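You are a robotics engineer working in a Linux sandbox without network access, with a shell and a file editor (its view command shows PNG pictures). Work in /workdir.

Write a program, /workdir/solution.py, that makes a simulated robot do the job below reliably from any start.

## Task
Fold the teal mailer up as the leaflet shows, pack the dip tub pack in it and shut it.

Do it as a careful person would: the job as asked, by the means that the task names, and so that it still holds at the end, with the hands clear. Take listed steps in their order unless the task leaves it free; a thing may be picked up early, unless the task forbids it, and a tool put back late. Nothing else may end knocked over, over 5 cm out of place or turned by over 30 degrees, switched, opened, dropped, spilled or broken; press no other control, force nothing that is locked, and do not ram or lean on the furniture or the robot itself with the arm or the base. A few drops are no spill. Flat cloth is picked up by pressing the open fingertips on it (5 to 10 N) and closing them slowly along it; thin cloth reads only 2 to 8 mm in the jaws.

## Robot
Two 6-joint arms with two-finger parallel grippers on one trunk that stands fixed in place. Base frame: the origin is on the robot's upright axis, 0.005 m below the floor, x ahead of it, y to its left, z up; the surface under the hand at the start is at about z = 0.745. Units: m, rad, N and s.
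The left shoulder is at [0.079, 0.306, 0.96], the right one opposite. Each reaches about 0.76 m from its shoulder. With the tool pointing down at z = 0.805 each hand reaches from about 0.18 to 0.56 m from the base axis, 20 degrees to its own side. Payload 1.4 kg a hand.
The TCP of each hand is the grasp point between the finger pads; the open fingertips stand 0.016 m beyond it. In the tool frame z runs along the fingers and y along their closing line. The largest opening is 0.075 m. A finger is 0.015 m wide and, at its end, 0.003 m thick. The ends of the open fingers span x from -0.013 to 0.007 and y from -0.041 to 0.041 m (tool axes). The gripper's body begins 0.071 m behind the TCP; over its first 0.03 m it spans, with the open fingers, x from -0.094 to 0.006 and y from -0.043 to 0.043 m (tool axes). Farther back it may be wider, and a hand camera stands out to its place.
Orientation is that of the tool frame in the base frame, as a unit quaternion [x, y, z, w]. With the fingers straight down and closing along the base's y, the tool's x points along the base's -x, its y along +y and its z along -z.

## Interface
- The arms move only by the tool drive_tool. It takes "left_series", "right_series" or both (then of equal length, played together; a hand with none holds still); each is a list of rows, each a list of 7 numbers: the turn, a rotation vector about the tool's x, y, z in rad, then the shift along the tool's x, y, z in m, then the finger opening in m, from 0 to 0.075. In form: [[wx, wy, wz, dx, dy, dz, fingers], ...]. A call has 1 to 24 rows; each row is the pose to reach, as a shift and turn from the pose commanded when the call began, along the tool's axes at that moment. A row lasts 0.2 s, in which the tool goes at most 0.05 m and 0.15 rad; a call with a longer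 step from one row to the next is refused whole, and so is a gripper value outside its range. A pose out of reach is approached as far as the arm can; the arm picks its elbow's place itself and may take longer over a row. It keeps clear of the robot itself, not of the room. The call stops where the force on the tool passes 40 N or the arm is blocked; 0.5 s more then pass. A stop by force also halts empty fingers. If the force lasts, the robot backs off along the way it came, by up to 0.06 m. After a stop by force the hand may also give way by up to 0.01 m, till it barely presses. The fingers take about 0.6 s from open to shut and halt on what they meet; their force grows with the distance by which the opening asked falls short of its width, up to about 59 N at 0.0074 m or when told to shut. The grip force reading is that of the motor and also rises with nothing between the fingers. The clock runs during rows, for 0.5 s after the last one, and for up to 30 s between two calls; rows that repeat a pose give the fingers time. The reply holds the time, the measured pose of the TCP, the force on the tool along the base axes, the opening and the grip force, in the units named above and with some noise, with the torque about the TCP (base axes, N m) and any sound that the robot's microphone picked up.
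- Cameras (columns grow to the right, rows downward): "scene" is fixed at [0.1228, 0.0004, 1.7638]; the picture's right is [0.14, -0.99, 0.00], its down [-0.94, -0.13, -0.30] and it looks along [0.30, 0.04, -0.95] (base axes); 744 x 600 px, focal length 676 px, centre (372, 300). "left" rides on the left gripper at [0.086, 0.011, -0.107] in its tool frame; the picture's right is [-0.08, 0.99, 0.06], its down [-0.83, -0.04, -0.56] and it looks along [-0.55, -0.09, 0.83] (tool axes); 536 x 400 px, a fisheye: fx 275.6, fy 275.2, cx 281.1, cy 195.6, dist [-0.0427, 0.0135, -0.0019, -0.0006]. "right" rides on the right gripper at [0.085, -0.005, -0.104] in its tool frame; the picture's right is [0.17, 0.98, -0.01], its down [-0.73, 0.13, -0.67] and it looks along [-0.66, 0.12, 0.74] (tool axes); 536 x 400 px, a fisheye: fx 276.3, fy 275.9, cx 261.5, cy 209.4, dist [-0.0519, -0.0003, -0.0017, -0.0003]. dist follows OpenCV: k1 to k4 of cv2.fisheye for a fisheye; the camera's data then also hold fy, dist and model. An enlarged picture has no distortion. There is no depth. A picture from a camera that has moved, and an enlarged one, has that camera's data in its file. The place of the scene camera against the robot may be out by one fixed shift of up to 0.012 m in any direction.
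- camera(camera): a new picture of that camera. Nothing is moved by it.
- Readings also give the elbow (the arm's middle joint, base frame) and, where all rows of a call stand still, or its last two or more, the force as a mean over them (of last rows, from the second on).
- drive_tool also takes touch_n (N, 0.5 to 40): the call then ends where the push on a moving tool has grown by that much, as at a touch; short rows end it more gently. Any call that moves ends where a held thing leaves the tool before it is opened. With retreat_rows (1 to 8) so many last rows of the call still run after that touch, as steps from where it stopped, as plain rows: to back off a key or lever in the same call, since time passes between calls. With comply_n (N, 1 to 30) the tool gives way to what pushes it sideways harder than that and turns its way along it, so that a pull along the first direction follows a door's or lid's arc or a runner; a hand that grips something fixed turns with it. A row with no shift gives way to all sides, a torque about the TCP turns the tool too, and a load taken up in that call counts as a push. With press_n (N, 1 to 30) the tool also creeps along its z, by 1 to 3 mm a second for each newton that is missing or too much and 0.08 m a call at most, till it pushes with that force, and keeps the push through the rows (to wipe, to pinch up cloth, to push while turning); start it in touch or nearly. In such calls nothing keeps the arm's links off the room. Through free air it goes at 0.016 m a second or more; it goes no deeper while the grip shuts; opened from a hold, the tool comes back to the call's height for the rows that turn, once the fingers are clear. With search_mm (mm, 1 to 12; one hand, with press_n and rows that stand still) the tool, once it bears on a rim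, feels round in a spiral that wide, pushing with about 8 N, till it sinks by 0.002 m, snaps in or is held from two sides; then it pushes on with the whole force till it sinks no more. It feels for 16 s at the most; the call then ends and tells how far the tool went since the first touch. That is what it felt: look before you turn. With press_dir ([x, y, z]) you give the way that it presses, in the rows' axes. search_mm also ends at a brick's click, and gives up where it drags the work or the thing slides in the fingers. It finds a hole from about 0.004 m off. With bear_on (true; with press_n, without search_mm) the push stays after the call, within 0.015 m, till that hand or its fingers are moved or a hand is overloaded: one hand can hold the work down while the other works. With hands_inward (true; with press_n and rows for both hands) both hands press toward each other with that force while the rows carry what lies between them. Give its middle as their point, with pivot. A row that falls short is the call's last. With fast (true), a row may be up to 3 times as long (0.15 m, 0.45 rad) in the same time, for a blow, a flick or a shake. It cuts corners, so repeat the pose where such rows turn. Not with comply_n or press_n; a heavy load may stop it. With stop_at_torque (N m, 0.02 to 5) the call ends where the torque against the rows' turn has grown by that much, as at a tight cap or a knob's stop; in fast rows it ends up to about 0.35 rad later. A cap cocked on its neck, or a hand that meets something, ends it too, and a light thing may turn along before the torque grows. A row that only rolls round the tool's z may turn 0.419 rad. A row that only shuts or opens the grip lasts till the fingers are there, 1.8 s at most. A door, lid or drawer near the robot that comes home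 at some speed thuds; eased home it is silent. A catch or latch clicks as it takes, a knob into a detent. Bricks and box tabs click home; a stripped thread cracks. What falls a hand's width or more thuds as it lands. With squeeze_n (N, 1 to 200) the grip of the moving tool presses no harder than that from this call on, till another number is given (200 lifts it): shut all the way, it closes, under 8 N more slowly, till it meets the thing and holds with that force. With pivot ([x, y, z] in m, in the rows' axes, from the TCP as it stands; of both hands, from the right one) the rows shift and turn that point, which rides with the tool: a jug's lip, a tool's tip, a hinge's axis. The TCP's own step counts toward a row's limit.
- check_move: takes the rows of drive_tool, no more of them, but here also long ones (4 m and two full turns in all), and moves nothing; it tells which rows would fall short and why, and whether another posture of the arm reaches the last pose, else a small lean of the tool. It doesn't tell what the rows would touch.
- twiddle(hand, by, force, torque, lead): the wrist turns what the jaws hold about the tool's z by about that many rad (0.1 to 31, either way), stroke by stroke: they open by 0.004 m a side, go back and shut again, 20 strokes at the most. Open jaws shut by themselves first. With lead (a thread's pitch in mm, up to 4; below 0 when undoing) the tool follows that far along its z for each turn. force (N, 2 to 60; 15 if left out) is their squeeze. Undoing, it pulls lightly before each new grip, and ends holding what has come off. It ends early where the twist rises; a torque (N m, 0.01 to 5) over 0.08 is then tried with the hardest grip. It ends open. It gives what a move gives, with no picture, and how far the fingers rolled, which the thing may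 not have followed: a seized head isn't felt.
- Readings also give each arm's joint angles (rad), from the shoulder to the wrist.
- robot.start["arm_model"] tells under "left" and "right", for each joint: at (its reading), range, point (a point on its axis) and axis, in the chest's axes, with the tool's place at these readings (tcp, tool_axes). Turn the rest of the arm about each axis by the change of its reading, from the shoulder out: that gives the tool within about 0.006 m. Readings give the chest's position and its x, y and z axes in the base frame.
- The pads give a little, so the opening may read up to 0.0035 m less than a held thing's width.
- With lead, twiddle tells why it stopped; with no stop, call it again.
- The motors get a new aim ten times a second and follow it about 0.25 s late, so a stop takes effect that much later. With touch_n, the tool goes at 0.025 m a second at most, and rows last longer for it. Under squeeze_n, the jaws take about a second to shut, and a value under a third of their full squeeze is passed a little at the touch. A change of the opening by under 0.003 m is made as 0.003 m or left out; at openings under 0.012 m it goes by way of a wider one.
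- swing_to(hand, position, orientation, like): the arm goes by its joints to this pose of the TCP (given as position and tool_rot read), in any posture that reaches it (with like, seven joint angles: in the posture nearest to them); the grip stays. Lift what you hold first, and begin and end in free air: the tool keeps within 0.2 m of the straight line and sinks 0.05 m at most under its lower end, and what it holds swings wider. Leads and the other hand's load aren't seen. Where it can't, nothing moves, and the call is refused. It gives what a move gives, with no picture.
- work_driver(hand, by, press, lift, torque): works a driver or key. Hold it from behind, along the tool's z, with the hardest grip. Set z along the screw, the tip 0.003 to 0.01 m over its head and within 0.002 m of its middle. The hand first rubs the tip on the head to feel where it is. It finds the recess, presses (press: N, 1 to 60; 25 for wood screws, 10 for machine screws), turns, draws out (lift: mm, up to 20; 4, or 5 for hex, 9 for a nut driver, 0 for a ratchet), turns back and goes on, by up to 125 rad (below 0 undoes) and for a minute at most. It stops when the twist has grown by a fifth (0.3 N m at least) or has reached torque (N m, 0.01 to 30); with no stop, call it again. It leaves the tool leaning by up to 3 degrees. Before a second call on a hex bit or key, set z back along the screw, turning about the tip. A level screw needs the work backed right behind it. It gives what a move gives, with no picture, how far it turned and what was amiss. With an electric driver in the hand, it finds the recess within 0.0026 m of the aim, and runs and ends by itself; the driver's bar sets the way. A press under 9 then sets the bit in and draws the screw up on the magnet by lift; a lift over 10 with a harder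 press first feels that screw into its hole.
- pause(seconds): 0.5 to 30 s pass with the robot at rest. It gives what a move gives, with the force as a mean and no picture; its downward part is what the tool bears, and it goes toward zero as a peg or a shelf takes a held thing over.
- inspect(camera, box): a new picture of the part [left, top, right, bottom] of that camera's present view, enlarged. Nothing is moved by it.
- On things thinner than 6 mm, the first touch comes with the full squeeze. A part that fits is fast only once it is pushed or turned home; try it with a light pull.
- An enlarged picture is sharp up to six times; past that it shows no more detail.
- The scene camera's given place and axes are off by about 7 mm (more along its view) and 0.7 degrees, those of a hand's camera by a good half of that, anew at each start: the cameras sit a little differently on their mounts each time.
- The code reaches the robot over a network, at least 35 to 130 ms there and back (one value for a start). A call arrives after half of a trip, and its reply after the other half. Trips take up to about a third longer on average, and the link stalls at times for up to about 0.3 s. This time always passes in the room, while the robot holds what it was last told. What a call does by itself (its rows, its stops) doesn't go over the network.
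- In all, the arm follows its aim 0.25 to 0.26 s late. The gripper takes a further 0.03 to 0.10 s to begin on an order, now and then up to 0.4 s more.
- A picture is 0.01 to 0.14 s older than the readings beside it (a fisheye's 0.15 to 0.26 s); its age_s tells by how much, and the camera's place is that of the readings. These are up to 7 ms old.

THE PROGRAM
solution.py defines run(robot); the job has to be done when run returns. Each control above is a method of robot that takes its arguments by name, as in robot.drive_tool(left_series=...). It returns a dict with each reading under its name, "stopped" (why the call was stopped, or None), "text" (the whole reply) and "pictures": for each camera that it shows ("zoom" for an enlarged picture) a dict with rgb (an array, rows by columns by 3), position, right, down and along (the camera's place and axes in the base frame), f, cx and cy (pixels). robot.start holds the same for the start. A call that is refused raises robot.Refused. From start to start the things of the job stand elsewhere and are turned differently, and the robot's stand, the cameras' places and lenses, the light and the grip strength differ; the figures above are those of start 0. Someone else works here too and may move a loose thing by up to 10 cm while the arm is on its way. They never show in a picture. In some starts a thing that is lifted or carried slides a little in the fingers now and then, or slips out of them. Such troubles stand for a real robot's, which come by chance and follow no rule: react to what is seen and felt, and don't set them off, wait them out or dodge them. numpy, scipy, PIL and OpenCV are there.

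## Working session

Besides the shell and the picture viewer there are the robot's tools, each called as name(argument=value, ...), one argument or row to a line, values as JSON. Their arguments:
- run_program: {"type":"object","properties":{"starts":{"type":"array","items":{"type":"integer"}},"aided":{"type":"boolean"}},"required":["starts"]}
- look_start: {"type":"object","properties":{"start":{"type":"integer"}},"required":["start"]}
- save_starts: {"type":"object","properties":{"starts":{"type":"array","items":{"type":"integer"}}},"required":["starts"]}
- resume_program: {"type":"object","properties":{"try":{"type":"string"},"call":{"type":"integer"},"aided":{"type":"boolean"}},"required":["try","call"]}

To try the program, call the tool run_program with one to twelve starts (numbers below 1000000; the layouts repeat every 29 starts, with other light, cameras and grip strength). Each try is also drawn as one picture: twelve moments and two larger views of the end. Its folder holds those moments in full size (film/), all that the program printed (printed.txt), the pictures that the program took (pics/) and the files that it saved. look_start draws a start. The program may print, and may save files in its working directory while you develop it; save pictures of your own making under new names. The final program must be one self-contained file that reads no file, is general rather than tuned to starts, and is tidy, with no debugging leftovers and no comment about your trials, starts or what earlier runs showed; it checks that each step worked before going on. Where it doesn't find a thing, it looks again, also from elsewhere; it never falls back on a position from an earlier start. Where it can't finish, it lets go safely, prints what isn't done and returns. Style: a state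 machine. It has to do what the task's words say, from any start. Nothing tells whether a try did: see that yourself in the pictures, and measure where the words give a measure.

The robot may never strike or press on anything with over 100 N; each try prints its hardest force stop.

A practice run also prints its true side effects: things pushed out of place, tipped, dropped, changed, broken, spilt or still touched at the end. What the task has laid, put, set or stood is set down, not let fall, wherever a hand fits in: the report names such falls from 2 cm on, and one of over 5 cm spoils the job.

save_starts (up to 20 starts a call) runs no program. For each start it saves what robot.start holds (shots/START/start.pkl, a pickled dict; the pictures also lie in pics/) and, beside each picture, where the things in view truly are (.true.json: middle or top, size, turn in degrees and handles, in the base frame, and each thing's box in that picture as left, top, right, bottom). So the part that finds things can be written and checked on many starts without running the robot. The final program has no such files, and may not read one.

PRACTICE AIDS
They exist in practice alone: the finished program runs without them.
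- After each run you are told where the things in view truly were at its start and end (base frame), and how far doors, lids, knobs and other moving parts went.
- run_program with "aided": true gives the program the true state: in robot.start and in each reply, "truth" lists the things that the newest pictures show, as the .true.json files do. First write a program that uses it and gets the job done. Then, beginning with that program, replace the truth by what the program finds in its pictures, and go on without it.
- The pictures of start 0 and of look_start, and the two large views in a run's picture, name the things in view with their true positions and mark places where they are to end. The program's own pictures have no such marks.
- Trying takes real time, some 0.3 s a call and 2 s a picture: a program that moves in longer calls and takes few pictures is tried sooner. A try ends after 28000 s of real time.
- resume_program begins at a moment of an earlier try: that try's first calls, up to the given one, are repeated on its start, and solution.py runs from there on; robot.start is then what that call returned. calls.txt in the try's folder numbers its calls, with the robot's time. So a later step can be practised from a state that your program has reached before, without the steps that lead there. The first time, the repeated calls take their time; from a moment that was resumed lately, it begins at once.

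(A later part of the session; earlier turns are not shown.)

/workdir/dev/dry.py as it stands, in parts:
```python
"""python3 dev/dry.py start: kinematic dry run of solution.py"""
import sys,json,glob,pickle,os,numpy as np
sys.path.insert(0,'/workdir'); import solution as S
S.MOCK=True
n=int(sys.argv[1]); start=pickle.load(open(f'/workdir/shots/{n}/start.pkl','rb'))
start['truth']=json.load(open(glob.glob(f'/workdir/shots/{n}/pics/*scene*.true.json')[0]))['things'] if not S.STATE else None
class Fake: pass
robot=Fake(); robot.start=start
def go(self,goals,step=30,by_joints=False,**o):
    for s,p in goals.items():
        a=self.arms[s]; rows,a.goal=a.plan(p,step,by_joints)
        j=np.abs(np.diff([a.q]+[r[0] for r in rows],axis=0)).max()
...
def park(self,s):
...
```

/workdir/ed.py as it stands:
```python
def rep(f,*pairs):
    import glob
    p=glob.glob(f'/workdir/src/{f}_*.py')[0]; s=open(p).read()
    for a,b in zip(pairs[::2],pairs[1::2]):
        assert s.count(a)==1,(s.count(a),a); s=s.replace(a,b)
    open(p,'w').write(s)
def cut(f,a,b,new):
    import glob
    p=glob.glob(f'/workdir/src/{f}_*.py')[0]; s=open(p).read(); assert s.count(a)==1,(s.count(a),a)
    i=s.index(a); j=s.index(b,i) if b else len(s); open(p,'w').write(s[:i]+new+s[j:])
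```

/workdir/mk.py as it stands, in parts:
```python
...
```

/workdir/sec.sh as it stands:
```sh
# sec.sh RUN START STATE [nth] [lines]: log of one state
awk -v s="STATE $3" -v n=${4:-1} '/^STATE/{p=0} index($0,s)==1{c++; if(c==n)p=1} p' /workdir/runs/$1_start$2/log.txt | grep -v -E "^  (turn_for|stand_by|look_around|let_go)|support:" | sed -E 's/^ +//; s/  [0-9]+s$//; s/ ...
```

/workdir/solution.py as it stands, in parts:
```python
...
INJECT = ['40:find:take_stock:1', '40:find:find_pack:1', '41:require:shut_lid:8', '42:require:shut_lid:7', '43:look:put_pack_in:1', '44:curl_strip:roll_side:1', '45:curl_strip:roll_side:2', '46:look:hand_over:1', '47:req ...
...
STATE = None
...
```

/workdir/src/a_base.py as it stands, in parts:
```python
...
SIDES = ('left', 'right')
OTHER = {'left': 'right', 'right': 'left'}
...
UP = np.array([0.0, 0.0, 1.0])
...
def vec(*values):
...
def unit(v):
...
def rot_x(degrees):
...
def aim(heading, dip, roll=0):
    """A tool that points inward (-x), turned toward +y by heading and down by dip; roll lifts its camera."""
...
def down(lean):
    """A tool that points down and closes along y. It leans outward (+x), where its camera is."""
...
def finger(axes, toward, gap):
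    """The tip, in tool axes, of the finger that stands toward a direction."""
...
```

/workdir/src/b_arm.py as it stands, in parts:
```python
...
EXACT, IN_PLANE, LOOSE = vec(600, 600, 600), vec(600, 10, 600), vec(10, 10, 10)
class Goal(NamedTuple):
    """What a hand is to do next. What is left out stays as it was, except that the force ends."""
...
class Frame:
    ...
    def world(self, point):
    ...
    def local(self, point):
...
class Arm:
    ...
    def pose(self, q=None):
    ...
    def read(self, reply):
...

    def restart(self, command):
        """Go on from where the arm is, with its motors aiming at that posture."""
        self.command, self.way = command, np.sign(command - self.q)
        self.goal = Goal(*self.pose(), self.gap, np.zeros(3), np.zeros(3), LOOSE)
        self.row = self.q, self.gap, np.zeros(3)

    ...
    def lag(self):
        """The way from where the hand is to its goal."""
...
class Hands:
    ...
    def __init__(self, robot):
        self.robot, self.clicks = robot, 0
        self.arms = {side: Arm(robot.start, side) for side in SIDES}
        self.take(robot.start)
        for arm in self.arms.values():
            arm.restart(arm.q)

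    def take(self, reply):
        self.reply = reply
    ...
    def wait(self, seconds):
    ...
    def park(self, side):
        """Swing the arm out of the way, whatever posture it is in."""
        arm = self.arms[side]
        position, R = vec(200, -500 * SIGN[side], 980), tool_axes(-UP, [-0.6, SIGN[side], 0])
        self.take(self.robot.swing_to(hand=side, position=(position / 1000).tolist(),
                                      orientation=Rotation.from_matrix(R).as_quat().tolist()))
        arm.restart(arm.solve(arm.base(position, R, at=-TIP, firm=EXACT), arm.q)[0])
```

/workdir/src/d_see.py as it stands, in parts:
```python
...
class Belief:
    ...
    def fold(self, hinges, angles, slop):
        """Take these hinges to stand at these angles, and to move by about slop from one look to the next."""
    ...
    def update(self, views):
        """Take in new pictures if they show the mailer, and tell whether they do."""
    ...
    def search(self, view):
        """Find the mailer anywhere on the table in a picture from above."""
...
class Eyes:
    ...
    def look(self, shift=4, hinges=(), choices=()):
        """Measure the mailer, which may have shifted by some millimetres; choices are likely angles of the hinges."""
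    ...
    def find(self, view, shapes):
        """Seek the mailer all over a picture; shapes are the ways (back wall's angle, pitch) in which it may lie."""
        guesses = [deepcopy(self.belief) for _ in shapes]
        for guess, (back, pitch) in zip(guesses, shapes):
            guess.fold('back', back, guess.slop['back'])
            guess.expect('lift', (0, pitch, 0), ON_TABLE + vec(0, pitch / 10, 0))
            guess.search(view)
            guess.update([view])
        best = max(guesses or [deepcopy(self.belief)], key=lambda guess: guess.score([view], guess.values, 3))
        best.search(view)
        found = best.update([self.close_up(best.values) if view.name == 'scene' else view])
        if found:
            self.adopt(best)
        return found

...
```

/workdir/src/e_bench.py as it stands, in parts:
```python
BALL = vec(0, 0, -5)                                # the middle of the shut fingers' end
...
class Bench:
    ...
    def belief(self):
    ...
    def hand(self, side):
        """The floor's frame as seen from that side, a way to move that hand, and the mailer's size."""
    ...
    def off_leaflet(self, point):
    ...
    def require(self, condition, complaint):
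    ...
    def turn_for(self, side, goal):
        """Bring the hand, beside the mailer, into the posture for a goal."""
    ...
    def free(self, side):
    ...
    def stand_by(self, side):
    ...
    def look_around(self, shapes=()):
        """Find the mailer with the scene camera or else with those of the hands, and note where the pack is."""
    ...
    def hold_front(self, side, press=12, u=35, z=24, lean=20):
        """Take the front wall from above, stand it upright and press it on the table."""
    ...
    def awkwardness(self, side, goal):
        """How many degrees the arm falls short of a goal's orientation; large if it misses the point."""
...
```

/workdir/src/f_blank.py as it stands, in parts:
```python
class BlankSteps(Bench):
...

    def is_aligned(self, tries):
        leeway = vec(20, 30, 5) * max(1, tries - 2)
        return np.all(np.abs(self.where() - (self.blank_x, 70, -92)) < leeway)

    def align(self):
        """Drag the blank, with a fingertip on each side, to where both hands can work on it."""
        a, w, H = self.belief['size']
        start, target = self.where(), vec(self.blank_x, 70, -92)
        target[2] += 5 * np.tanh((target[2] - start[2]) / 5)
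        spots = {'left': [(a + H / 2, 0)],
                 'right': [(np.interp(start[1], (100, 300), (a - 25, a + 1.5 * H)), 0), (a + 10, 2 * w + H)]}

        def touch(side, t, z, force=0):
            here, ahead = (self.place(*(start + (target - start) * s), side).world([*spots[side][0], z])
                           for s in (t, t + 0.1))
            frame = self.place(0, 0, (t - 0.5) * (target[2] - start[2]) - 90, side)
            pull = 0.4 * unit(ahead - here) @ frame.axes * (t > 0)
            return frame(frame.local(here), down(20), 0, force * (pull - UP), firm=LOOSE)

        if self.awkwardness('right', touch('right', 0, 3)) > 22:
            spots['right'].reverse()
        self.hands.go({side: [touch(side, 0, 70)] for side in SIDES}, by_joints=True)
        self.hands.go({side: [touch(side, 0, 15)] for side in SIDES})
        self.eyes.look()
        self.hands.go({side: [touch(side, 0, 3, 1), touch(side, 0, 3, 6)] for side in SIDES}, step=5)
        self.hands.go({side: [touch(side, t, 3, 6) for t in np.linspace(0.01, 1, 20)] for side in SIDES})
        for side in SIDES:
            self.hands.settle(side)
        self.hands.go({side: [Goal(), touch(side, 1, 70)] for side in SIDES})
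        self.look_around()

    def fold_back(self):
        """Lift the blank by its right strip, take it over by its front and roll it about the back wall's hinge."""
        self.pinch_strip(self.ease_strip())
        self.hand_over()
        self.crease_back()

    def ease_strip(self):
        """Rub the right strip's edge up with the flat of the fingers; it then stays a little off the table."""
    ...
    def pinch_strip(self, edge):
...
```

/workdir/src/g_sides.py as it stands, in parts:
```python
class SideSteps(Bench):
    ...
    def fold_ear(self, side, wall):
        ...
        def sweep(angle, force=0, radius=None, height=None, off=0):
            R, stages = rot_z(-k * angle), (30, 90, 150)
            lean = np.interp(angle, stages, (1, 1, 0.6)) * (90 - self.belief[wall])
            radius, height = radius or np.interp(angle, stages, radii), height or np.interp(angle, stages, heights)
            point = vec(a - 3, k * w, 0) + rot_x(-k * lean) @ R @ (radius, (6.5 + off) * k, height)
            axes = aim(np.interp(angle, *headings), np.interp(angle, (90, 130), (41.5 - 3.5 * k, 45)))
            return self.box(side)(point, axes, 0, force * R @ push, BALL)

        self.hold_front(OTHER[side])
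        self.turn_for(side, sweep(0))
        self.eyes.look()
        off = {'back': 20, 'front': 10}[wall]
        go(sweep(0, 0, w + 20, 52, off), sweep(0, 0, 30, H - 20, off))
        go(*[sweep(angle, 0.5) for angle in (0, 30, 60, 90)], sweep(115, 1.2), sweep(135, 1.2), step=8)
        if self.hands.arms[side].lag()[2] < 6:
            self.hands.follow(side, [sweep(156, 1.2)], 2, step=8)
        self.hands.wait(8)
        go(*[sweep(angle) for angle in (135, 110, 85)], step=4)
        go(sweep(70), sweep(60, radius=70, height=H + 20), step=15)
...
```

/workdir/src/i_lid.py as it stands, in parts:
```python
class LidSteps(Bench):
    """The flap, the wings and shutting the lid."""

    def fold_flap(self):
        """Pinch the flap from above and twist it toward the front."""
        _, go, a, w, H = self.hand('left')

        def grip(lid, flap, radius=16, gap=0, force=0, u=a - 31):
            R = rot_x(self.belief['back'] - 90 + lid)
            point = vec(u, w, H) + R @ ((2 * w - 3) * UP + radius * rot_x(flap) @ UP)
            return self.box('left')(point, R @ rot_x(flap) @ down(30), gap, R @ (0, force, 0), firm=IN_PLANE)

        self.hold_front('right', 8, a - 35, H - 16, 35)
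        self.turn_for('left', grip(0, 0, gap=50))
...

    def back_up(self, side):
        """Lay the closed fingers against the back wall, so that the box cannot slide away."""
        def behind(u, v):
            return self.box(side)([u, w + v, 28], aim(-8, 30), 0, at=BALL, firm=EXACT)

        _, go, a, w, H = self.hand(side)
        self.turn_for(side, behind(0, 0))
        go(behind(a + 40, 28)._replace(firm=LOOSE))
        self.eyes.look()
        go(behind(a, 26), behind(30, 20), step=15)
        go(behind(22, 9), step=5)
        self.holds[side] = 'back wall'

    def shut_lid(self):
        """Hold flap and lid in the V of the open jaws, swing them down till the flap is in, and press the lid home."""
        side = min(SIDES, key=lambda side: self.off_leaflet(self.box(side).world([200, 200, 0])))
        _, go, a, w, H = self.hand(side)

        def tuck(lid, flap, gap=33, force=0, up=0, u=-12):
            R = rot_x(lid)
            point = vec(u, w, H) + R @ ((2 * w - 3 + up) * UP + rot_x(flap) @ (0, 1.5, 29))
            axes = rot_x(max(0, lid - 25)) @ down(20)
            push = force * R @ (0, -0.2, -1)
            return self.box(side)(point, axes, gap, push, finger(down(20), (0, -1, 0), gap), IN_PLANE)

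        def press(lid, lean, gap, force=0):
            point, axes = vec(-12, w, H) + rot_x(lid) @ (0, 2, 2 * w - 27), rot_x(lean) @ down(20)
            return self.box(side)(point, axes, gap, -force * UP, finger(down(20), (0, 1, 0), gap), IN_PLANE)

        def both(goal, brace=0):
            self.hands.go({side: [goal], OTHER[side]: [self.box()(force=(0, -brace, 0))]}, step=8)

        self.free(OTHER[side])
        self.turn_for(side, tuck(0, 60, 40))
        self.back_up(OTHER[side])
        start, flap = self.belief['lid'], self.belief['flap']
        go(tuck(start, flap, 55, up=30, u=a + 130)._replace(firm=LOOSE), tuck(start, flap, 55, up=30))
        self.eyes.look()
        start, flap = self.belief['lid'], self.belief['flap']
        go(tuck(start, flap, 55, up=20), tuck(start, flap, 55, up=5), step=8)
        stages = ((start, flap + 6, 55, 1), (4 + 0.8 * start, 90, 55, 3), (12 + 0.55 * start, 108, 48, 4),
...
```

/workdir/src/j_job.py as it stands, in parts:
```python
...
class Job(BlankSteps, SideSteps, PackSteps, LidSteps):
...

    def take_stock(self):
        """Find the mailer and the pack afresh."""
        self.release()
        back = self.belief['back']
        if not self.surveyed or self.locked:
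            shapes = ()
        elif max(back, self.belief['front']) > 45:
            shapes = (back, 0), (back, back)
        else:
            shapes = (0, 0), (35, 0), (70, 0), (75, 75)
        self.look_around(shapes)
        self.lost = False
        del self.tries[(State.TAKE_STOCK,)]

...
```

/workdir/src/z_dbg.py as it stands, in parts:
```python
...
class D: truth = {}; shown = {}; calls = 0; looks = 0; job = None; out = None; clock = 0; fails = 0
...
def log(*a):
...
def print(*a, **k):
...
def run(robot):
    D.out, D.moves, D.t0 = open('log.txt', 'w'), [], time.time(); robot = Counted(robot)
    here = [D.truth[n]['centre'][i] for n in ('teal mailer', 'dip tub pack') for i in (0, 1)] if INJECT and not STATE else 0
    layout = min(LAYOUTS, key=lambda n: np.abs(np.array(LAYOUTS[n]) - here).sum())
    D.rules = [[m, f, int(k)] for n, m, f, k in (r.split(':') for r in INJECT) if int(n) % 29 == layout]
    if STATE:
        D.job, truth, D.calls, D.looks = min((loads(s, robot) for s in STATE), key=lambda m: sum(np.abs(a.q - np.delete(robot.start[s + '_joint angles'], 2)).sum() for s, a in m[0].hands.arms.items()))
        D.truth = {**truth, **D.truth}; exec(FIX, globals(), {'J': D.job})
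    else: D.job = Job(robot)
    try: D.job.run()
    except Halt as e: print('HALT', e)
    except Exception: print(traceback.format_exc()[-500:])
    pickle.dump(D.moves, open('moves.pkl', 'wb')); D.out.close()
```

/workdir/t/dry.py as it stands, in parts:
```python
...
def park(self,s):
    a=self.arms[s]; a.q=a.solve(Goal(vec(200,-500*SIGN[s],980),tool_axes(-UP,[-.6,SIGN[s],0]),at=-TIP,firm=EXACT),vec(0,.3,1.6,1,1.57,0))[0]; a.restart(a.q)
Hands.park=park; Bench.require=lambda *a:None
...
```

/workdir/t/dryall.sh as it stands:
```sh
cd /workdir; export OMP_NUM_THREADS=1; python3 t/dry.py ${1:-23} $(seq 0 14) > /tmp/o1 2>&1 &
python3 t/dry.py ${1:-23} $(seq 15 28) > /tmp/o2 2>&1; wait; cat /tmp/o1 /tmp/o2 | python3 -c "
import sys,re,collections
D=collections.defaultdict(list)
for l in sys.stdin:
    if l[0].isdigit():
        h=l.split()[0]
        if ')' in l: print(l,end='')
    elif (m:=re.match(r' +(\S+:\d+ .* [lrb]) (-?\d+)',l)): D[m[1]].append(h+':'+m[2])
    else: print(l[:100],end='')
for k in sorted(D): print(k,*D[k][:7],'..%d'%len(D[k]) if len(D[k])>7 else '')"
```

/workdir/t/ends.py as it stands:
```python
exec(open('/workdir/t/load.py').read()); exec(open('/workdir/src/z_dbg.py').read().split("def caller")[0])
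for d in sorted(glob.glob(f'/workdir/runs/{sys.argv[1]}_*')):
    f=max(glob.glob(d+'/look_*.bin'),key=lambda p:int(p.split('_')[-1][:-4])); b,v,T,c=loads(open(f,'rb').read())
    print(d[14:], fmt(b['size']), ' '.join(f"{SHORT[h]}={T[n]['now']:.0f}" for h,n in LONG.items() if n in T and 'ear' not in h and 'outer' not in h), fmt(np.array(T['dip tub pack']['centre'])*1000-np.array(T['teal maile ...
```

```bash
cd /workdir; sh sec.sh 093 50 shut_lid 1 30; echo; sh sec.sh 093 50 take_stock 4 10; sh sec.sh 093 50 shut_lid 2 30; echo ==== ; sh sec.sh 091 21 shut_lid 1 30
```

```text
STATE shut_lid call 841 t=1138 real=1989
70 l[131 86 25] e[-4 -2 -3] F[2 0 1] 
LOOK73 ok 286/377 [479 7 -91] d[-3 2 -2] F:89/90 B:90/90 Ro:85/90
72 l[26 78 27] e[-4 -2 -2] F[1 1 1] 
73 l[20 68 27] e[-2 0 -2] F[1 0 0] m[419 6 739 -90 0] 
99 r[-12 41 222] e[0 1 -3] F[0 0 0] g55.2 
LOOK74 ok 194/243 [476 7 -90] d[-2 1 -4] F:89/90 B:90/90 flap:51/58 Ro:85/90 Rw:101/95
02 r[-11 40 201] e[0 2 -1] F[-2 1 -4] g55.2 
93 r[-11 33 193] e[1 -3 -2] F[0 0 0] g55.4 l[24 74 27] e[1 1 -1] F[0 0 0] lid=2 flap=72 
93 r[-11 18 183] e[1 -4 6] F[-2 1 -9] g55.4 l[22 72 28] e[-1 -1 -1] F[1 0 0] B=91 lid=8 flap=82 
93 r[-9 -1 163] e[3 -11 1] F[0 2 -5] g48.5 l[24 72 28] e[0 -1 -1] F[0 0 0] lid=21 flap=95 
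93 r[-8 -7 156] e[3 -11 0] F[-1 2 -7] g33.8 l[24 73 28] e[0 -1 -1] F[0 -1 0] lid=26 flap=102 
93 r[-8 -22 146] e[3 -11 1] F[-1 3 -6] g33.8 l[23 72 27] e[0 -1 -2] F[0 -1 0] lid=34 flap=99 
93 r[-7 -45 116] e[4 -14 -6] F[-1 4 -3] g33.8 l[23 74 27] e[0 1 -2] F[0 -2 0] m[421 6 739 -90 0] lid=54 flap=89 
LOOK75 ok 149/176 [477 7 -90] d[-5 2 -4] dyaw-1 F:89/90 B:90/91 Ro:86/90 Rw:101/95
93 r[-7 -49 110] e[5 -14 -6] F[-1 4 -3] g22.3 l[25 74 28] e[1 2 0] F[0 -2 0] m[424 5 739 -89 0] lid=60 
93 r[-5 -55 88] e[7 -13 -12] F[0 3 0] g25.8 l[23 75 28] e[-1 3 1] F[0 -2 0] m[426 5 739 -88 0] lid=71 flap=80 
93 r[-5 -57 77] e[7 -11 -10] F[-1 4 0] g25.8 l[23 75 30] e[-1 3 2] F[0 -2 0] lid=77 
93 r[-7 -59 64] e[5 -10 -9] F[-1 5 -1] g25.8 l[23 76 30] e[-1 4 2] F[0 -2 0] F=91 lid=82 flap=78 
93 r[-12 -32 87] e[0 -5 -6] F[0 1 -1] g32.9 l[23 79 30] e[-1 6 2] F[0 -1 0] m[429 6 739 -86 0] lid=78 flap=70 
16 r[-13 -24 89] e[-1 5 2] F[0 -1 -1] g42.1 m[424 6 739 -86 0] lid=74 flap=59 
17 r[-14 -31 68] e[-2 2 5] F[0 0 -8] g42.1 lid=87 flap=45 
19 r[4 -58 158] e[3 2 -3] F[-1 0 0] g42.1 m[421 5 739 -86 0] lid=54 flap=48 
LOOK82 ok 304/413 [476 11 -85] d[-5 1 -4] dyaw1 F:89/91 B:90/91 Rw:101/95

STATE take_stock call 941 t=1245 real=2139
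22 l[448 -84 222] e[-5 -2 -2] F[1 0 2] r[441 -185 227] e[0 0 0] F[0 0 0] g32.2 
LOOK86 BAD 52/162 [468 12 -78] d[-6 2 -4] dyaw1 F:89/91 B:90/90 lid:42/51 flap:112/59 Lw:98/94 Rw:102/95
15 l[195 -1 261] e[0 -2 1] F[0 0 1] g75.0 
LOOK87 BAD 20/176 [464 0 -89] d[-11 1 -4] dyaw-10 F:89/91 B:90/90 lid:42/51 flap:112/59 Lw:98/94 Rw:102/95
22 l[451 -79 223] e[-1 2 -1] F[0 -1 1] g75.0 r[443 -185 226] e[1 0 -1] F[0 0 0] g32.2 
15 r[104 -25 260] e[0 -1 0] F[0 0 0] g74.3 
LOOK88 ok 80/97 [470 15 -78] d[-4 5 -4] dyaw1 F:89/91 B:90/90 flap:74/59 Lw:98/94 Rw:100/95
22 l[460 -21 223] e[-1 -2 -1] F[0 0 0] g75.0 r[413 -235 226] e[0 0 -1] F[0 0 1] g74.3 
PACK scene False [422 4 760 99 0]
STATE shut_lid call 906 t=1210 real=2100
70 l[132 88 27] e[-3 0 -1] F[1 0 1] 
LOOK83 ok 245/308 [476 11 -85] d[-5 1 -4] dyaw1 F:89/91 B:90/91 Lw:98/94 Rw:100/95
72 l[28 78 25] e[-2 -2 -3] F[1 0 0] 
73 l[21 69 27] e[-1 0 -1] F[0 0 0] 
99 r[-11 -91 139] e[1 -1 -1] F[0 0 0] g55.0 
LOOK84 ok 197/235 [475 10 -85] d[-5 1 -4] F:89/91 B:90/91 Lw:98/94 Rw:102/95
02 r[-10 -72 124] e[2 -2 -1] F[0 0 0] g55.0 flap=52 
93 r[-11 -69 116] e[1 -4 -3] F[0 1 0] g55.0 l[22 71 27] e[-1 0 -1] F[0 -1 0] flap=61 
93 r[-9 -56 110] e[3 -8 -7] F[0 2 -1] g55.0 l[23 70 28] e[0 -1 0] F[0 -2 0] m[420 3 739 -85 0] flap=82 
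93 r[-7 -44 112] e[4 -10 -10] F[0 2 -1] g48.5 l[24 71 29] e[1 0 1] F[-1 -2 0] m[419 2 746 -83 8] lid=61 flap=89 
93 r[-6 -40 118] e[5 -9 -6] F[0 3 -3] g32.4 l[23 71 30] e[0 0 1] F[0 -2 0] m[419 1 748 -83 9] 
93 r[-5 -43 112] e[6 -10 -9] F[0 2 -1] g32.4 l[23 71 27] e[0 1 -1] F[0 -2 0] lid=66 flap=86 
93 r[-6 -39 117] e[6 -8 -5] F[-1 2 -2] g32.4 l[23 72 29] e[0 1 0] F[0 -1 0] m[419 1 750 -82 11] lid=64 
LOOK85 BAD 32/205 [475 10 -85] d[-4 5 -15] dyaw-3 F:89/91 B:90/90 lid:42/64 flap:112/86 Lw:98/94 Rw:102/95
PRINT shut_lid: the mailer does not look as expected
FAILED shut_lid
====
STATE shut_lid call 654 t=853 real=1662
62 l[133 84 25] e[-2 -3 -3] F[1 0 1] 
LOOK54 ok 336/412 [472 -4 -90] d[-7 1 -1] F:89/90 B:90/90
64 l[27 77 25] e[-3 -2 -3] F[1 0 0] 
65 l[21 67 26] e[-1 -1 -2] F[1 0 0] m[415 -4 739 -89 0] 
90 r[-13 42 219] e[-1 1 -5] F[1 0 1] g54.8 
LOOK55 ok 236/283 [468 -3 -89] d[-7 0 -3] F:89/90 B:90/90 flap:52/58
93 r[-10 36 201] e[2 -3 0] F[-1 1 -1] g54.8 flap=60 
84 r[-11 30 190] e[1 -6 -4] F[0 0 1] g54.8 l[24 75 28] e[1 1 0] F[0 0 0] lid=2 flap=78 
84 r[-8 14 175] e[3 -9 -1] F[-1 1 -4] g54.8 l[23 74 28] e[0 0 -1] F[0 0 0] lid=10 flap=91 
84 r[-8 0 160] e[4 -10 -1] F[0 1 -3] g48.0 l[24 73 27] e[1 -1 -2] F[0 -1 0] B=91 lid=18 flap=100 
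84 r[-8 -4 154] e[4 -8 -2] F[0 1 -4] g34.0 l[24 72 28] e[0 -1 -1] F[0 -1 0] lid=22 flap=108 
84 r[-8 -17 143] e[4 -6 -1] F[-1 2 -4] g34.0 l[23 73 30] e[-1 -1 1] F[0 -1 0] lid=30 
84 r[-8 -39 118] e[4 -8 -3] F[-1 3 -4] g34.0 l[23 74 29] e[-1 0 1] F[0 -1 0] lid=48 flap=102 
LOOK56 ok 162/191 [468 -3 -89] d[-8 -1 -3] F:89/90 B:90/91 flap:110/102
84 r[-8 -42 111] e[4 -7 -4] F[-1 3 -3] g30.4 l[23 73 28] e[-1 0 1] F[0 -1 0] lid=53 flap=106 
84 r[-7 -48 94] e[5 -6 -5] F[-1 3 -2] g30.8 l[22 74 28] e[-2 0 1] F[1 -2 0] m[417 -3 739 -89 0] lid=62 
84 r[-7 -53 82] e[5 -7 -5] F[-1 4 -2] g30.4 l[23 73 28] e[-1 0 0] F[0 -2 0] lid=68 
84 r[-7 -55 65] e[5 -6 -7] F[-1 4 -1] g30.4 l[23 73 27] e[-1 -1 0] F[0 -2 0] lid=77 flap=102 
84 r[-11 -30 88] e[1 -3 -5] F[0 0 0] g33.6 l[26 76 26] e[2 3 -1] F[0 -1 0] m[420 1 739 -88 0] flap=100 
06 r[-11 -27 85] e[1 2 -1] F[0 -1 1] g41.6 m[418 0 739 -88 0] 
07 r[-11 -32 61] e[0 0 -3] F[0 0 -5] g41.6 lid=91 flap=88 
09 r[5 -59 157] e[4 1 -4] F[0 0 1] g41.6 
LOOK63 ok 466/519 [468 2 -88] d[-8 0 -4] dyaw-1 F:89/90 B:90/91
PRINT The mailer is folded, packed and shut.
```

```bash
cd /workdir; cat > t/tuck.py <<'EOF'
import glob,re,sys
for run in sys.argv[1:]:
  for d in sorted(glob.glob(f'/workdir/runs/{run}_*')):
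    s=open(d+'/log.txt').read().split('STATE shut_lid')
    if len(s)<2: continue
    v={'lid':'0','flap':'57'}; out=[]
    for l in s[1].split('\nSTATE')[0].split('\n'):
        v.update(re.findall(r'(lid|flap)=(-?\d+)',l)); t=re.search(r' m\[\S+ \S+ \S+ \S+ (\d+)\]',l)
        if l.startswith('  both'):
            e,F=re.search(r'e\[\S+ (.*?)\] F\[\S+ (.*?)\]',l).groups(); out.append(f"{v['lid']}/{v['flap']}"+(f"e({e})F({F})" if len(out) in (3,5,8,9) else '')+(f' TILT{t[1]}' if t and int(t[1])>1 else ''))
        if 'LOOK' in l and len(out)==6: m=re.search(r'flap:(\d+)',l); out[-1]+=f' saw{m[1] if m else "="}'
    print(d[14:].replace('_start','/'),' '.join(out[1:10]))
EOF
python3 t/tuck.py 091 092 093
```

```text
091/13 8/92 14/107 14/113e(-5 0)F(2 -6) 16/113 34/117e(3 7)F(3 -5) saw111 39/124 50/124 62/120e(0 0)F(3 -3) 72/117e(0 -2)F(2 -1)
091/14 8/85 14/100 14/106e(-3 5)F(1 -7) 20/112 37/112e(-2 5)F(3 -5) saw= 42/112 50/112 58/112e(0 3)F(2 -2) 67/112e(0 1)F(4 -3)
091/15 10/84 16/98 20/104e(-5 2)F(1 -5) 27/104 43/104e(-6 1)F(3 -3) saw= 49/109 58/109 65/109e(-3 0)F(4 -3) 76/102e(-5 -3)F(4 -1)
091/16 7/87 14/103 14/110e(-2 4)F(1 -6) 19/114 35/114e(1 7)F(2 -5) saw= 39/116 50/116 57/113e(3 6)F(2 -2) 68/110e(0 1)F(2 -1)
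091/18 9/83 18/98 21/105e(-5 2)F(1 -6) 25/105 42/105e(-3 3)F(3 -5) saw110 47/109 57/109 65/107e(-4 -1)F(4 -3) 74/107e(-4 -3)F(4 -2)
091/19 8/87 14/101 14/107e(-3 2)F(1 -6) 23/107 40/107e(-3 3)F(3 -5) saw111 45/112 55/112 62/112e(-2 2)F(4 -4) 72/109e(-3 -1)F(4 -2)
091/2 8/92 15/103 17/109e(-5 1)F(2 -7) 23/109 40/109e(0 4)F(2 -4) saw= 46/111 56/111 64/108e(-3 -1)F(4 -2) 74/108e(-4 -3)F(3 -1)
091/20 9/90 16/104 16/112e(-7 0)F(1 -6) 19/116 36/116e(0 4)F(2 -4) saw110 41/122 55/119 62/119e(0 1)F(2 -1) 74/116e(-1 -4)F(1 0)
091/21 10/91 18/100 22/108e(-8 -2)F(1 -4) 30/108 48/102e(-8 -3)F(3 -4) saw110 53/106 62/106 68/106e(-7 -5)F(4 -2) 77/102e(-6 -7)F(4 -1)
091/9 9/93 18/105 18/116e(-9 -3)F(2 -5) 21/120 37/120e(-1 2)F(3 -5) saw113 42/122 52/122 59/122e(2 1)F(1 0) 69/120e(1 -1)F(1 0)
092/0 9/85 17/98 20/104e(-6 3)F(2 -6) 30/104 48/96e(-11 -2)F(3 -3) saw110 52/104 61/104 61/104e(-2 5)F(6 -6) 74/102e(-5 -2)F(3 -1)
092/17 8/90 15/101 15/108e(-3 2)F(1 -5) 20/108 37/108e(0 7)F(3 -6) saw= 42/112 57/107 66/107e(-4 -1)F(3 -1) 75/104e(-4 -3)F(3 0)
092/23 8/92 15/107 12/116e(-1 1)F(0 -4) 16/119 31/122e(6 7)F(2 -5) saw= 36/122 46/122 53/122e(6 6)F(2 -3) 64/120e(4 4)F(2 -2)
092/25 8/89 14/104 14/111e(-2 1)F(1 -6) 14/117 31/119e(5 9)F(2 -6) saw111 36/119 45/119 53/119e(4 8)F(3 -4) 65/119e(2 5)F(4 -3)
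092/26 8/90 15/104 15/110e(-2 3)F(1 -6) 18/114 35/114e(3 6)F(2 -5) saw= 40/116 50/116 57/116e(2 4)F(3 -3) 68/113e(1 2)F(2 -1)
092/27 7/89 12/104 15/109e(-3 2)F(1 -5) 19/109 36/109e(0 7)F(3 -6) saw= 40/117 49/117 59/117e(2 4)F(3 -3) 68/114e(1 3)F(2 -1)
092/28 8/91 14/105 16/111e(-3 2)F(1 -6) 20/111 37/113e(1 5)F(3 -5) saw= 42/113 51/113 58/113e(1 4)F(3 -2) 67/113e(0 2)F(2 -1)
092/3 7/90 13/105 13/112e(-4 2)F(1 -6) 18/114 36/117e(1 5)F(2 -4) saw= 42/117 51/117 58/117e(3 3)F(2 -1) 68/115e(2 1)F(1 0)
092/30 8/91 14/105 14/111e(-2 2)F(1 -6) 20/111 37/111e(1 6)F(3 -5) saw= 41/114 51/114 59/114e(2 3)F(2 -2) 68/112e(1 1)F(2 -1)
092/33 9/87 16/102 16/109e(-5 1)F(1 -6) 21/112 39/112e(0 4)F(2 -4) saw= 44/118 53/118 61/118e(1 3)F(2 -2) 71/115e(0 0)F(2 0)
092/37 9/86 15/98 18/105e(-3 6)F(1 -8) 29/105 50/95e(-10 -1)F(4 -4) saw= 53/104 60/104 60/104e(-1 9)F(6 -6) 77/100e(-4 -2)F(2 1)
092/39 7/93 14/107 16/113e(-1 2)F(1 -6) 20/116 36/116e(2 3)F(2 -4) saw= 41/116 47/122 56/122e(4 4)F(2 -3) 66/118e(2 2)F(1 -1)
093/40 9/87 17/101 19/108e(-8 2)F(2 -6) 28/108 45/108e(-7 -1)F(3 -4) saw= 50/113 58/113 64/109e(-2 0)F(3 -2) 73/109e(-2 -1)F(2 0)
093/41 10/88 17/102 19/110e(-6 0)F(2 -7) 23/113 40/113e(-1 3)F(2 -3) saw= 44/113 53/113 60/113e(0 2)F(2 -1) 68/113e(0 1)F(3 -2)
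093/42 8/89 16/104 19/110e(-8 1)F(2 -6) 24/114 40/114e(-3 3)F(3 -4) saw=
093/43 8/86 15/102 15/109e(-3 3)F(1 -6) 25/109 42/109e(-3 1)F(3 -4) saw= 46/116 56/116 63/116e(0 1)F(2 -1) 71/116e(0 1)F(3 -1)
093/44 8/88 15/102 18/108e(-4 2)F(1 -4) 27/108 40/116e(1 1)F(1 -3) saw= 43/116 52/116 59/116e(3 3)F(1 -2) 67/116e(2 2)F(2 -2)
093/45 8/88 14/103 14/112e(-3 1)F(1 -4) 18/116 34/116e(3 7)F(2 -6) saw111 39/120 50/120 60/117e(1 4)F(3 -3) 71/114e(0 0)F(2 -1)
093/46 8/89 16/102 16/109e(-4 2)F(1 -5) 20/109 38/109e(0 6)F(3 -6) saw= 43/114 55/112 63/112e(-1 2)F(4 -3) 73/108e(-2 -1)F(2 0)
093/48 8/88 15/103 15/108e(-5 3)F(1 -5) 20/111 38/111e(1 6)F(3 -6) saw= 43/111 52/111 59/111e(-1 3)F(3 -3) 71/108e(-3 -2)F(3 -1)
093/49 8/90 15/104 17/111e(-7 2)F(2 -7) 23/111 41/111e(-4 1)F(2 -3) saw= 46/111 55/111 62/111e(-2 0)F(2 -1) 70/111e(-2 -1)F(2 0)
093/50 8/82 21/95 26/102e(-11 0)F(2 -7) 34/99 54/89e(-14 -6)F(4 -3) saw= 60/89 71/80 77/80e(-11 -10)F(4 0) 82/78e(-10 -9)F(5 -1)
093/51 8/91 16/104 16/110e(-4 1)F(1 -5) 21/110 39/110e(-1 4)F(3 -5) saw= 45/114 55/114 64/111e(-1 0)F(2 -1) 74/111e(-2 -3)F(1 1)
```

```bash
cd /workdir && cp -r src old_src_093 && python3 - <<'EOF'
from ed import *
cut('i','    def back_up(self, side):',None,'''    def back_up(self, side):
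        """Lay the closed fingers high against the back wall, so that the box can neither slide nor tip away."""
        def behind(u, v):
            return self.box(side)([u, w + v, H - 15], aim(-8, 30), 0, at=BALL, firm=EXACT)

        _, go, a, w, H = self.hand(side)
        self.turn_for(side, behind(0, 0))
        go(behind(a + 40, 28)._replace(firm=LOOSE))
        self.eyes.look()
        go(behind(a, 26), behind(30, 20), step=15)
        go(behind(22, 9), step=5)
        self.holds[side] = 'back wall'

    def push_braced(self, side, goal):
        """Go to a goal while the hand behind the box takes up the push."""
        push = max(0, goal.force @ self.box().axes[:, 1])
        self.hands.go({side: [goal], OTHER[side]: [self.box()(force=(0, -0.9 * push, 0))]}, step=8)

    def astride(self, side, lid, flap, gap=55, force=0, up=0, u=-12):
        """The goal with one fingertip on the flap and the other finger behind the lid, both at these angles."""
        box, _, a, w, H = self.hand(side)
        point = vec(u, w, H) + rot_x(lid) @ ((2 * w - 3 + up) * UP + rot_x(flap) @ (0, 1.5, 29))
        axes, push = rot_x(max(0, lid - 25)) @ down(20), force * rot_x(lid) @ (0, -0.2, -1)
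        return box(point, axes, gap, push, finger(down(20), (0, -1, 0), gap), IN_PLANE)

    def bend_flap(self, side, goal, extra):
        """Go to a goal astride the flap, pushing harder toward the lid's hinge while the flap holds the finger off.
        Returns the extra push and by how much the finger is still held off."""
        box, _, a, w, H = self.hand(side)

        def to_hinge(point):
            return (vec(0, w, H) - box.local(point)) * (0, 1, 1)

        for _ in range(3):
            self.push_braced(side, goal._replace(force=goal.force + extra * box.axes @ unit(to_hinge(goal.point))))
            reached = goal.point - self.hands.arms[side].lag()
            off = np.linalg.norm(to_hinge(reached)) - np.linalg.norm(to_hinge(goal.point))
            extra = np.clip(extra + 0.3 * (off - 1.5), 0, 3)
            if off < 3:
                break
        return extra, off

    def tuck_flap(self, side):
        """Hold flap and lid in the V of the open jaws and swing them down till the flap is behind the front wall."""
        _, go, a, w, H = self.hand(side)
        arm, astride = self.hands.arms[side], partial(self.astride, side)
        lid, flap = self.belief['lid'], self.belief['flap']
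        go(astride(lid, flap, up=30, u=a + 130)._replace(firm=LOOSE), astride(lid, flap, up=30))
        self.eyes.look()
        lid, flap = self.belief['lid'], self.belief['flap']
        go(astride(lid, flap, up=20), astride(lid, flap, up=5), step=8)
        for stage in ((lid, flap + 6, 55, 1), (4 + 0.85 * lid, 90, 55, 3), (12 + 0.65 * lid, 108, 48, 4)):
            self.push_braced(side, astride(*stage))
            self.require(np.linalg.norm(arm.lag()) < 22, 'the lid does not swing down')
        extra = 0
        for stage in ((16 + 0.55 * lid, 112, 34, 4), (26 + 0.35 * lid, 114, 34, 3), (36 + 0.15 * lid, 114, 34, 2.7)):
            extra, off = self.bend_flap(side, astride(*stage), extra)
        self.belief.fold(('lid', 'flap'), (36 + 0.15 * lid, 112), 7)
        self.eyes.look()
        self.require(self.belief['flap'] > 92, 'the flap has slipped out of the jaws')
        extra, off = self.bend_flap(side, astride(46, 114, 31, 2.5), extra)
        self.require(off < 7, 'the flap does not bend far enough')
        for angle, share in ((55, 1), (62, 1), (70, 0.5)):
            self.push_braced(side, astride(angle, 114, 31, 2.5 + share * extra))
        self.require(arm.lag()[2] > -11, 'the flap does not go in')

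    def press_lid(self, side):
        """Press the lid home with the rear finger, for long enough to set its crease."""
        box, go, a, w, H = self.hand(side)

        def press(lid, lean, gap=42, force=0):
            point, axes = vec(-12, w, H) + rot_x(lid) @ (0, 2, 2 * w - 27), rot_x(lean) @ down(20)
            return box(point, axes, gap, -force * UP, finger(down(20), (0, 1, 0), gap), IN_PLANE)

        self.push_braced(side, press(71, 30, 33, 1))
        go(press(73, 10, 36, 1), press(75, 0, force=1), step=8)
        go(press(80, -4, force=1.5), press(90, -4, force=2), press(90, -4, force=7), step=5)
        self.hands.wait(10)
        go(press(90, -4), press(70, 0), box([0, -w, H + 100]), step=10)
        self.stand_by(side)

    def shut_lid(self):
        """Shut the lid with one hand while the other, on the side away from the leaflet, backs the box up."""
        side = min(SIDES, key=lambda side: self.off_leaflet(self.box(side).world([200, 200, 0])))
        self.free(OTHER[side])
        self.turn_for(side, self.astride(side, 0, 60, 40))
        self.back_up(OTHER[side])
        self.tuck_flap(side)
        self.press_lid(side)
        self.free(OTHER[side])
        self.eyes.look(10, ('lid', 'flap'), self.LID_AND_FLAP)
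''')
rep('i','''shutting the lid."""

''','''shutting the lid."""

    LID_AND_FLAP = ((91, 88), (78, 95), (65, 100), (54, 50), (35, 65), (10, 65))     # how they can come to rest

''','''        for angle, share in ((55, 1), (62, 1), (70, 0.5)):
            self.push_braced(side, astride(angle, 114, 31, 2.5 + share * extra))
''','''        for angle in (54, 62):
            extra, off = self.bend_flap(side, astride(angle, 114, 31, 2.5), extra)
        self.push_braced(side, astride(70, 114, 31, 2.5))
''')
rep('d','''shapes are the ways (back wall's angle, pitch) in which it may lie."""''','''shapes are the ways (hinges, angles, pitch) in which it may lie."""''',
'''        for guess, (back, pitch) in zip(guesses, shapes):
            guess.fold('back', back, guess.slop['back'])
''','''        for guess, (hinges, angles, pitch) in zip(guesses, shapes):
            guess.fold(hinges, angles, 8 if np.any(angles) else 2)
''')
cut('j','''        back = self.belief['back']
''','        self.lost = False','''        self.look_around(self.likely_shapes())
''')
rep('j','''    def take_stock(self):
''','''    def likely_shapes(self):
        """The ways (hinges, their angles, the floor's pitch) in which the mailer may lie once it is let go."""
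        back = self.belief['back']
        if self.belief['flap'] >= 35:
            return [(('lid', 'flap'), angles, 0) for angles in self.LID_AND_FLAP]
        if self.locked or not self.surveyed:
            return []
        if max(back, self.belief['front']) >= 45:
            return [('back', back, 0), ('back', back, back)]
        return [('back', angle, pitch) for angle, pitch in ((0, 0), (35, 0), (40, 40), (70, 0), (75, 75))]

    def take_stock(self):
''')
rep('b','''    def restart(self, command):
        """Go on from where the arm is, with its motors aiming at that posture."""''','''    def restart(self, command, gap):
        """Go on from where the arm is, with its motors aiming at that posture and gap."""''',
'Goal(*self.pose(), self.gap,','Goal(*self.pose(), gap,','self.row = self.q, self.gap,','self.row = self.q, gap,',
'''            arm.restart(arm.q)

    def take''','''            arm.restart(arm.q, arm.gap)

    def take''','''                    arm.restart(arm.q)
''','''                    arm.restart(arm.q, arm.row[1])
''','firm=EXACT), arm.q)[0])','firm=EXACT), arm.q)[0], arm.row[1])')
rep('g','''        self.hold_front(OTHER[side])
        self.turn_for(side, sweep(0))
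''','''        self.require(self.belief['back'] > 55, 'the back wall does not stand')
        self.hold_front(OTHER[side])
        self.turn_for(side, sweep(0))
''')
rep('f','''        self.pinch_strip(self.ease_strip())
''','''        self.check_flat()
        self.pinch_strip(self.ease_strip())
''','''        if self.awkwardness('right', touch('right', 0, 3)) > 22:
''','''        self.check_flat()
        if self.awkwardness('right', touch('right', 0, 3)) > 22:
''','''    def is_aligned(self''','''    def check_flat(self):
        self.require(self.belief['lift'][1] < 15, 'the blank does not lie flat')

    def is_aligned(self''')
s=open('t/tuck.py').read()
s=s[:s.index("        if l.startswith('  both')")]+'''        if l.startswith('  push_braced'):
            e,F=re.search(r'e\\[\\S+ (.*?)\\] F\\[\\S+ (.*?)\\]',l).groups(); out.append(f"{v['lid']}/{v['flap']}"+(f"({F})" if int(v['lid'])>44 else '')+(f' TILT{t[1]}' if t and int(t[1])>1 else ''))
        if 'LOOK' in l and 3<len(out) and 'tuck_flap' in l: m=re.search(r'flap:(\\d+)',l); out[-1]+=f' saw{m[1] if m else "="}'
    print(d[14:].replace('_start','/'),' '.join(out[2:-1]))
'''
open('t/tuck.py','w').write(s)
EOF
sh t/dryall.sh 2>&1 | tail -14; awk 'length>120{print FILENAME": "FNR": "length}' src/[a-j]*.py; grep -h -E "LOOK[0-9]+ (fold_ear|fold_front|raise_strip|hold_front)" runs/09[23]_*/log.txt | grep -o -E " B:[0-9]+" | sort | uniq -c | head -8 | tr '\n' ' '
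```

```text
  File "/workdir/t/dry.py", line 75, in <module>
    J.tries[st]+=1; nth=J.tries[st]; st=(st[0].name.lower(),*st[1:]); getattr(J,st[0])(*st[1:])
                                                                      ~~~~~~~~~~~~~~~~^^^^^^^^^
  File "/workdir/src/j_job.py", line 110, in take_stock
    self.release()
    ~~~~~~~~~~~~^^
  File "/workdir/src/j_job.py", line 95, in release
    self.attempt(self.hands.park, side)
    ~~~~~~~~~~~~^^^^^^^^^^^^^^^^^^^^^^^
  File "/workdir/src/j_job.py", line 117, in attempt
    action(*arguments, **options)
    ~~~~~~^^^^^^^^^^^^^^^^^^^^^^^
  File "/workdir/t/dry.py", line 48, in park
    a=self.arms[s]; a.q=a.solve(Goal(vec(200,-500*SIGN[s],980),tool_axes(-UP,[-.6,SIGN[s],0]),at=-TI                                                                                                    TypeError: Arm.restart() missing 1 required positional argument: 'gap'
      2  B:45       1  B:46       1  B:47       5  B:61      10  B:62      15  B:63      65  B:64      49  B:65 
```

```bash
cd /workdir && sed -i 's/a.restart(a.q)/a.restart(a.q,a.gap)/' t/dry.py && sed -i "s/self.belief\['back'\] > 55/self.belief['back'] > 52/" src/g_sides.py && sh t/dryall.sh 2>&1 | tail -14; python3 mk.py fails=3 inject=52:require:tuck_flap:5,53:require:tuck_flap:6
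```

```text
fold_ear:27 PACK r 0:-13 2:-11 3:-13 4:-12 5:-13 6:-15 7:-14 ..23
fold_ear:28 PACK r 0:-14 2:-15 4:-14 5:-14 11:-14 13:-14 14:-13 ..13
fold_flap:24 ARMS b 1:4 22:-0 23:6 25:3 
fold_flap:24 dev l 1:24 23:23 25:26 27:24 
fold_flap:26 ARMS b 1:4 22:-0 23:6 25:3 
fold_flap:27 dev l 19:23 
park_pack:78 jump r 3:131 8:46 
sight_pack:42 dev r 20:24 
05:28 2035 lines
```

```bash
cd /workdir && python3 - <<'EOF'
from ed import *
rep('z','if INJECT and not STATE else 0','if INJECT and D.truth and not STATE else 0','if int(n) % 29 == layout]','if D.truth and int(n) % 29 == layout]')
EOF
python3 mk.py fails=3 inject=52:require:tuck_flap:5,53:require:tuck_flap:6
```

```text
05:38 2035 lines
```

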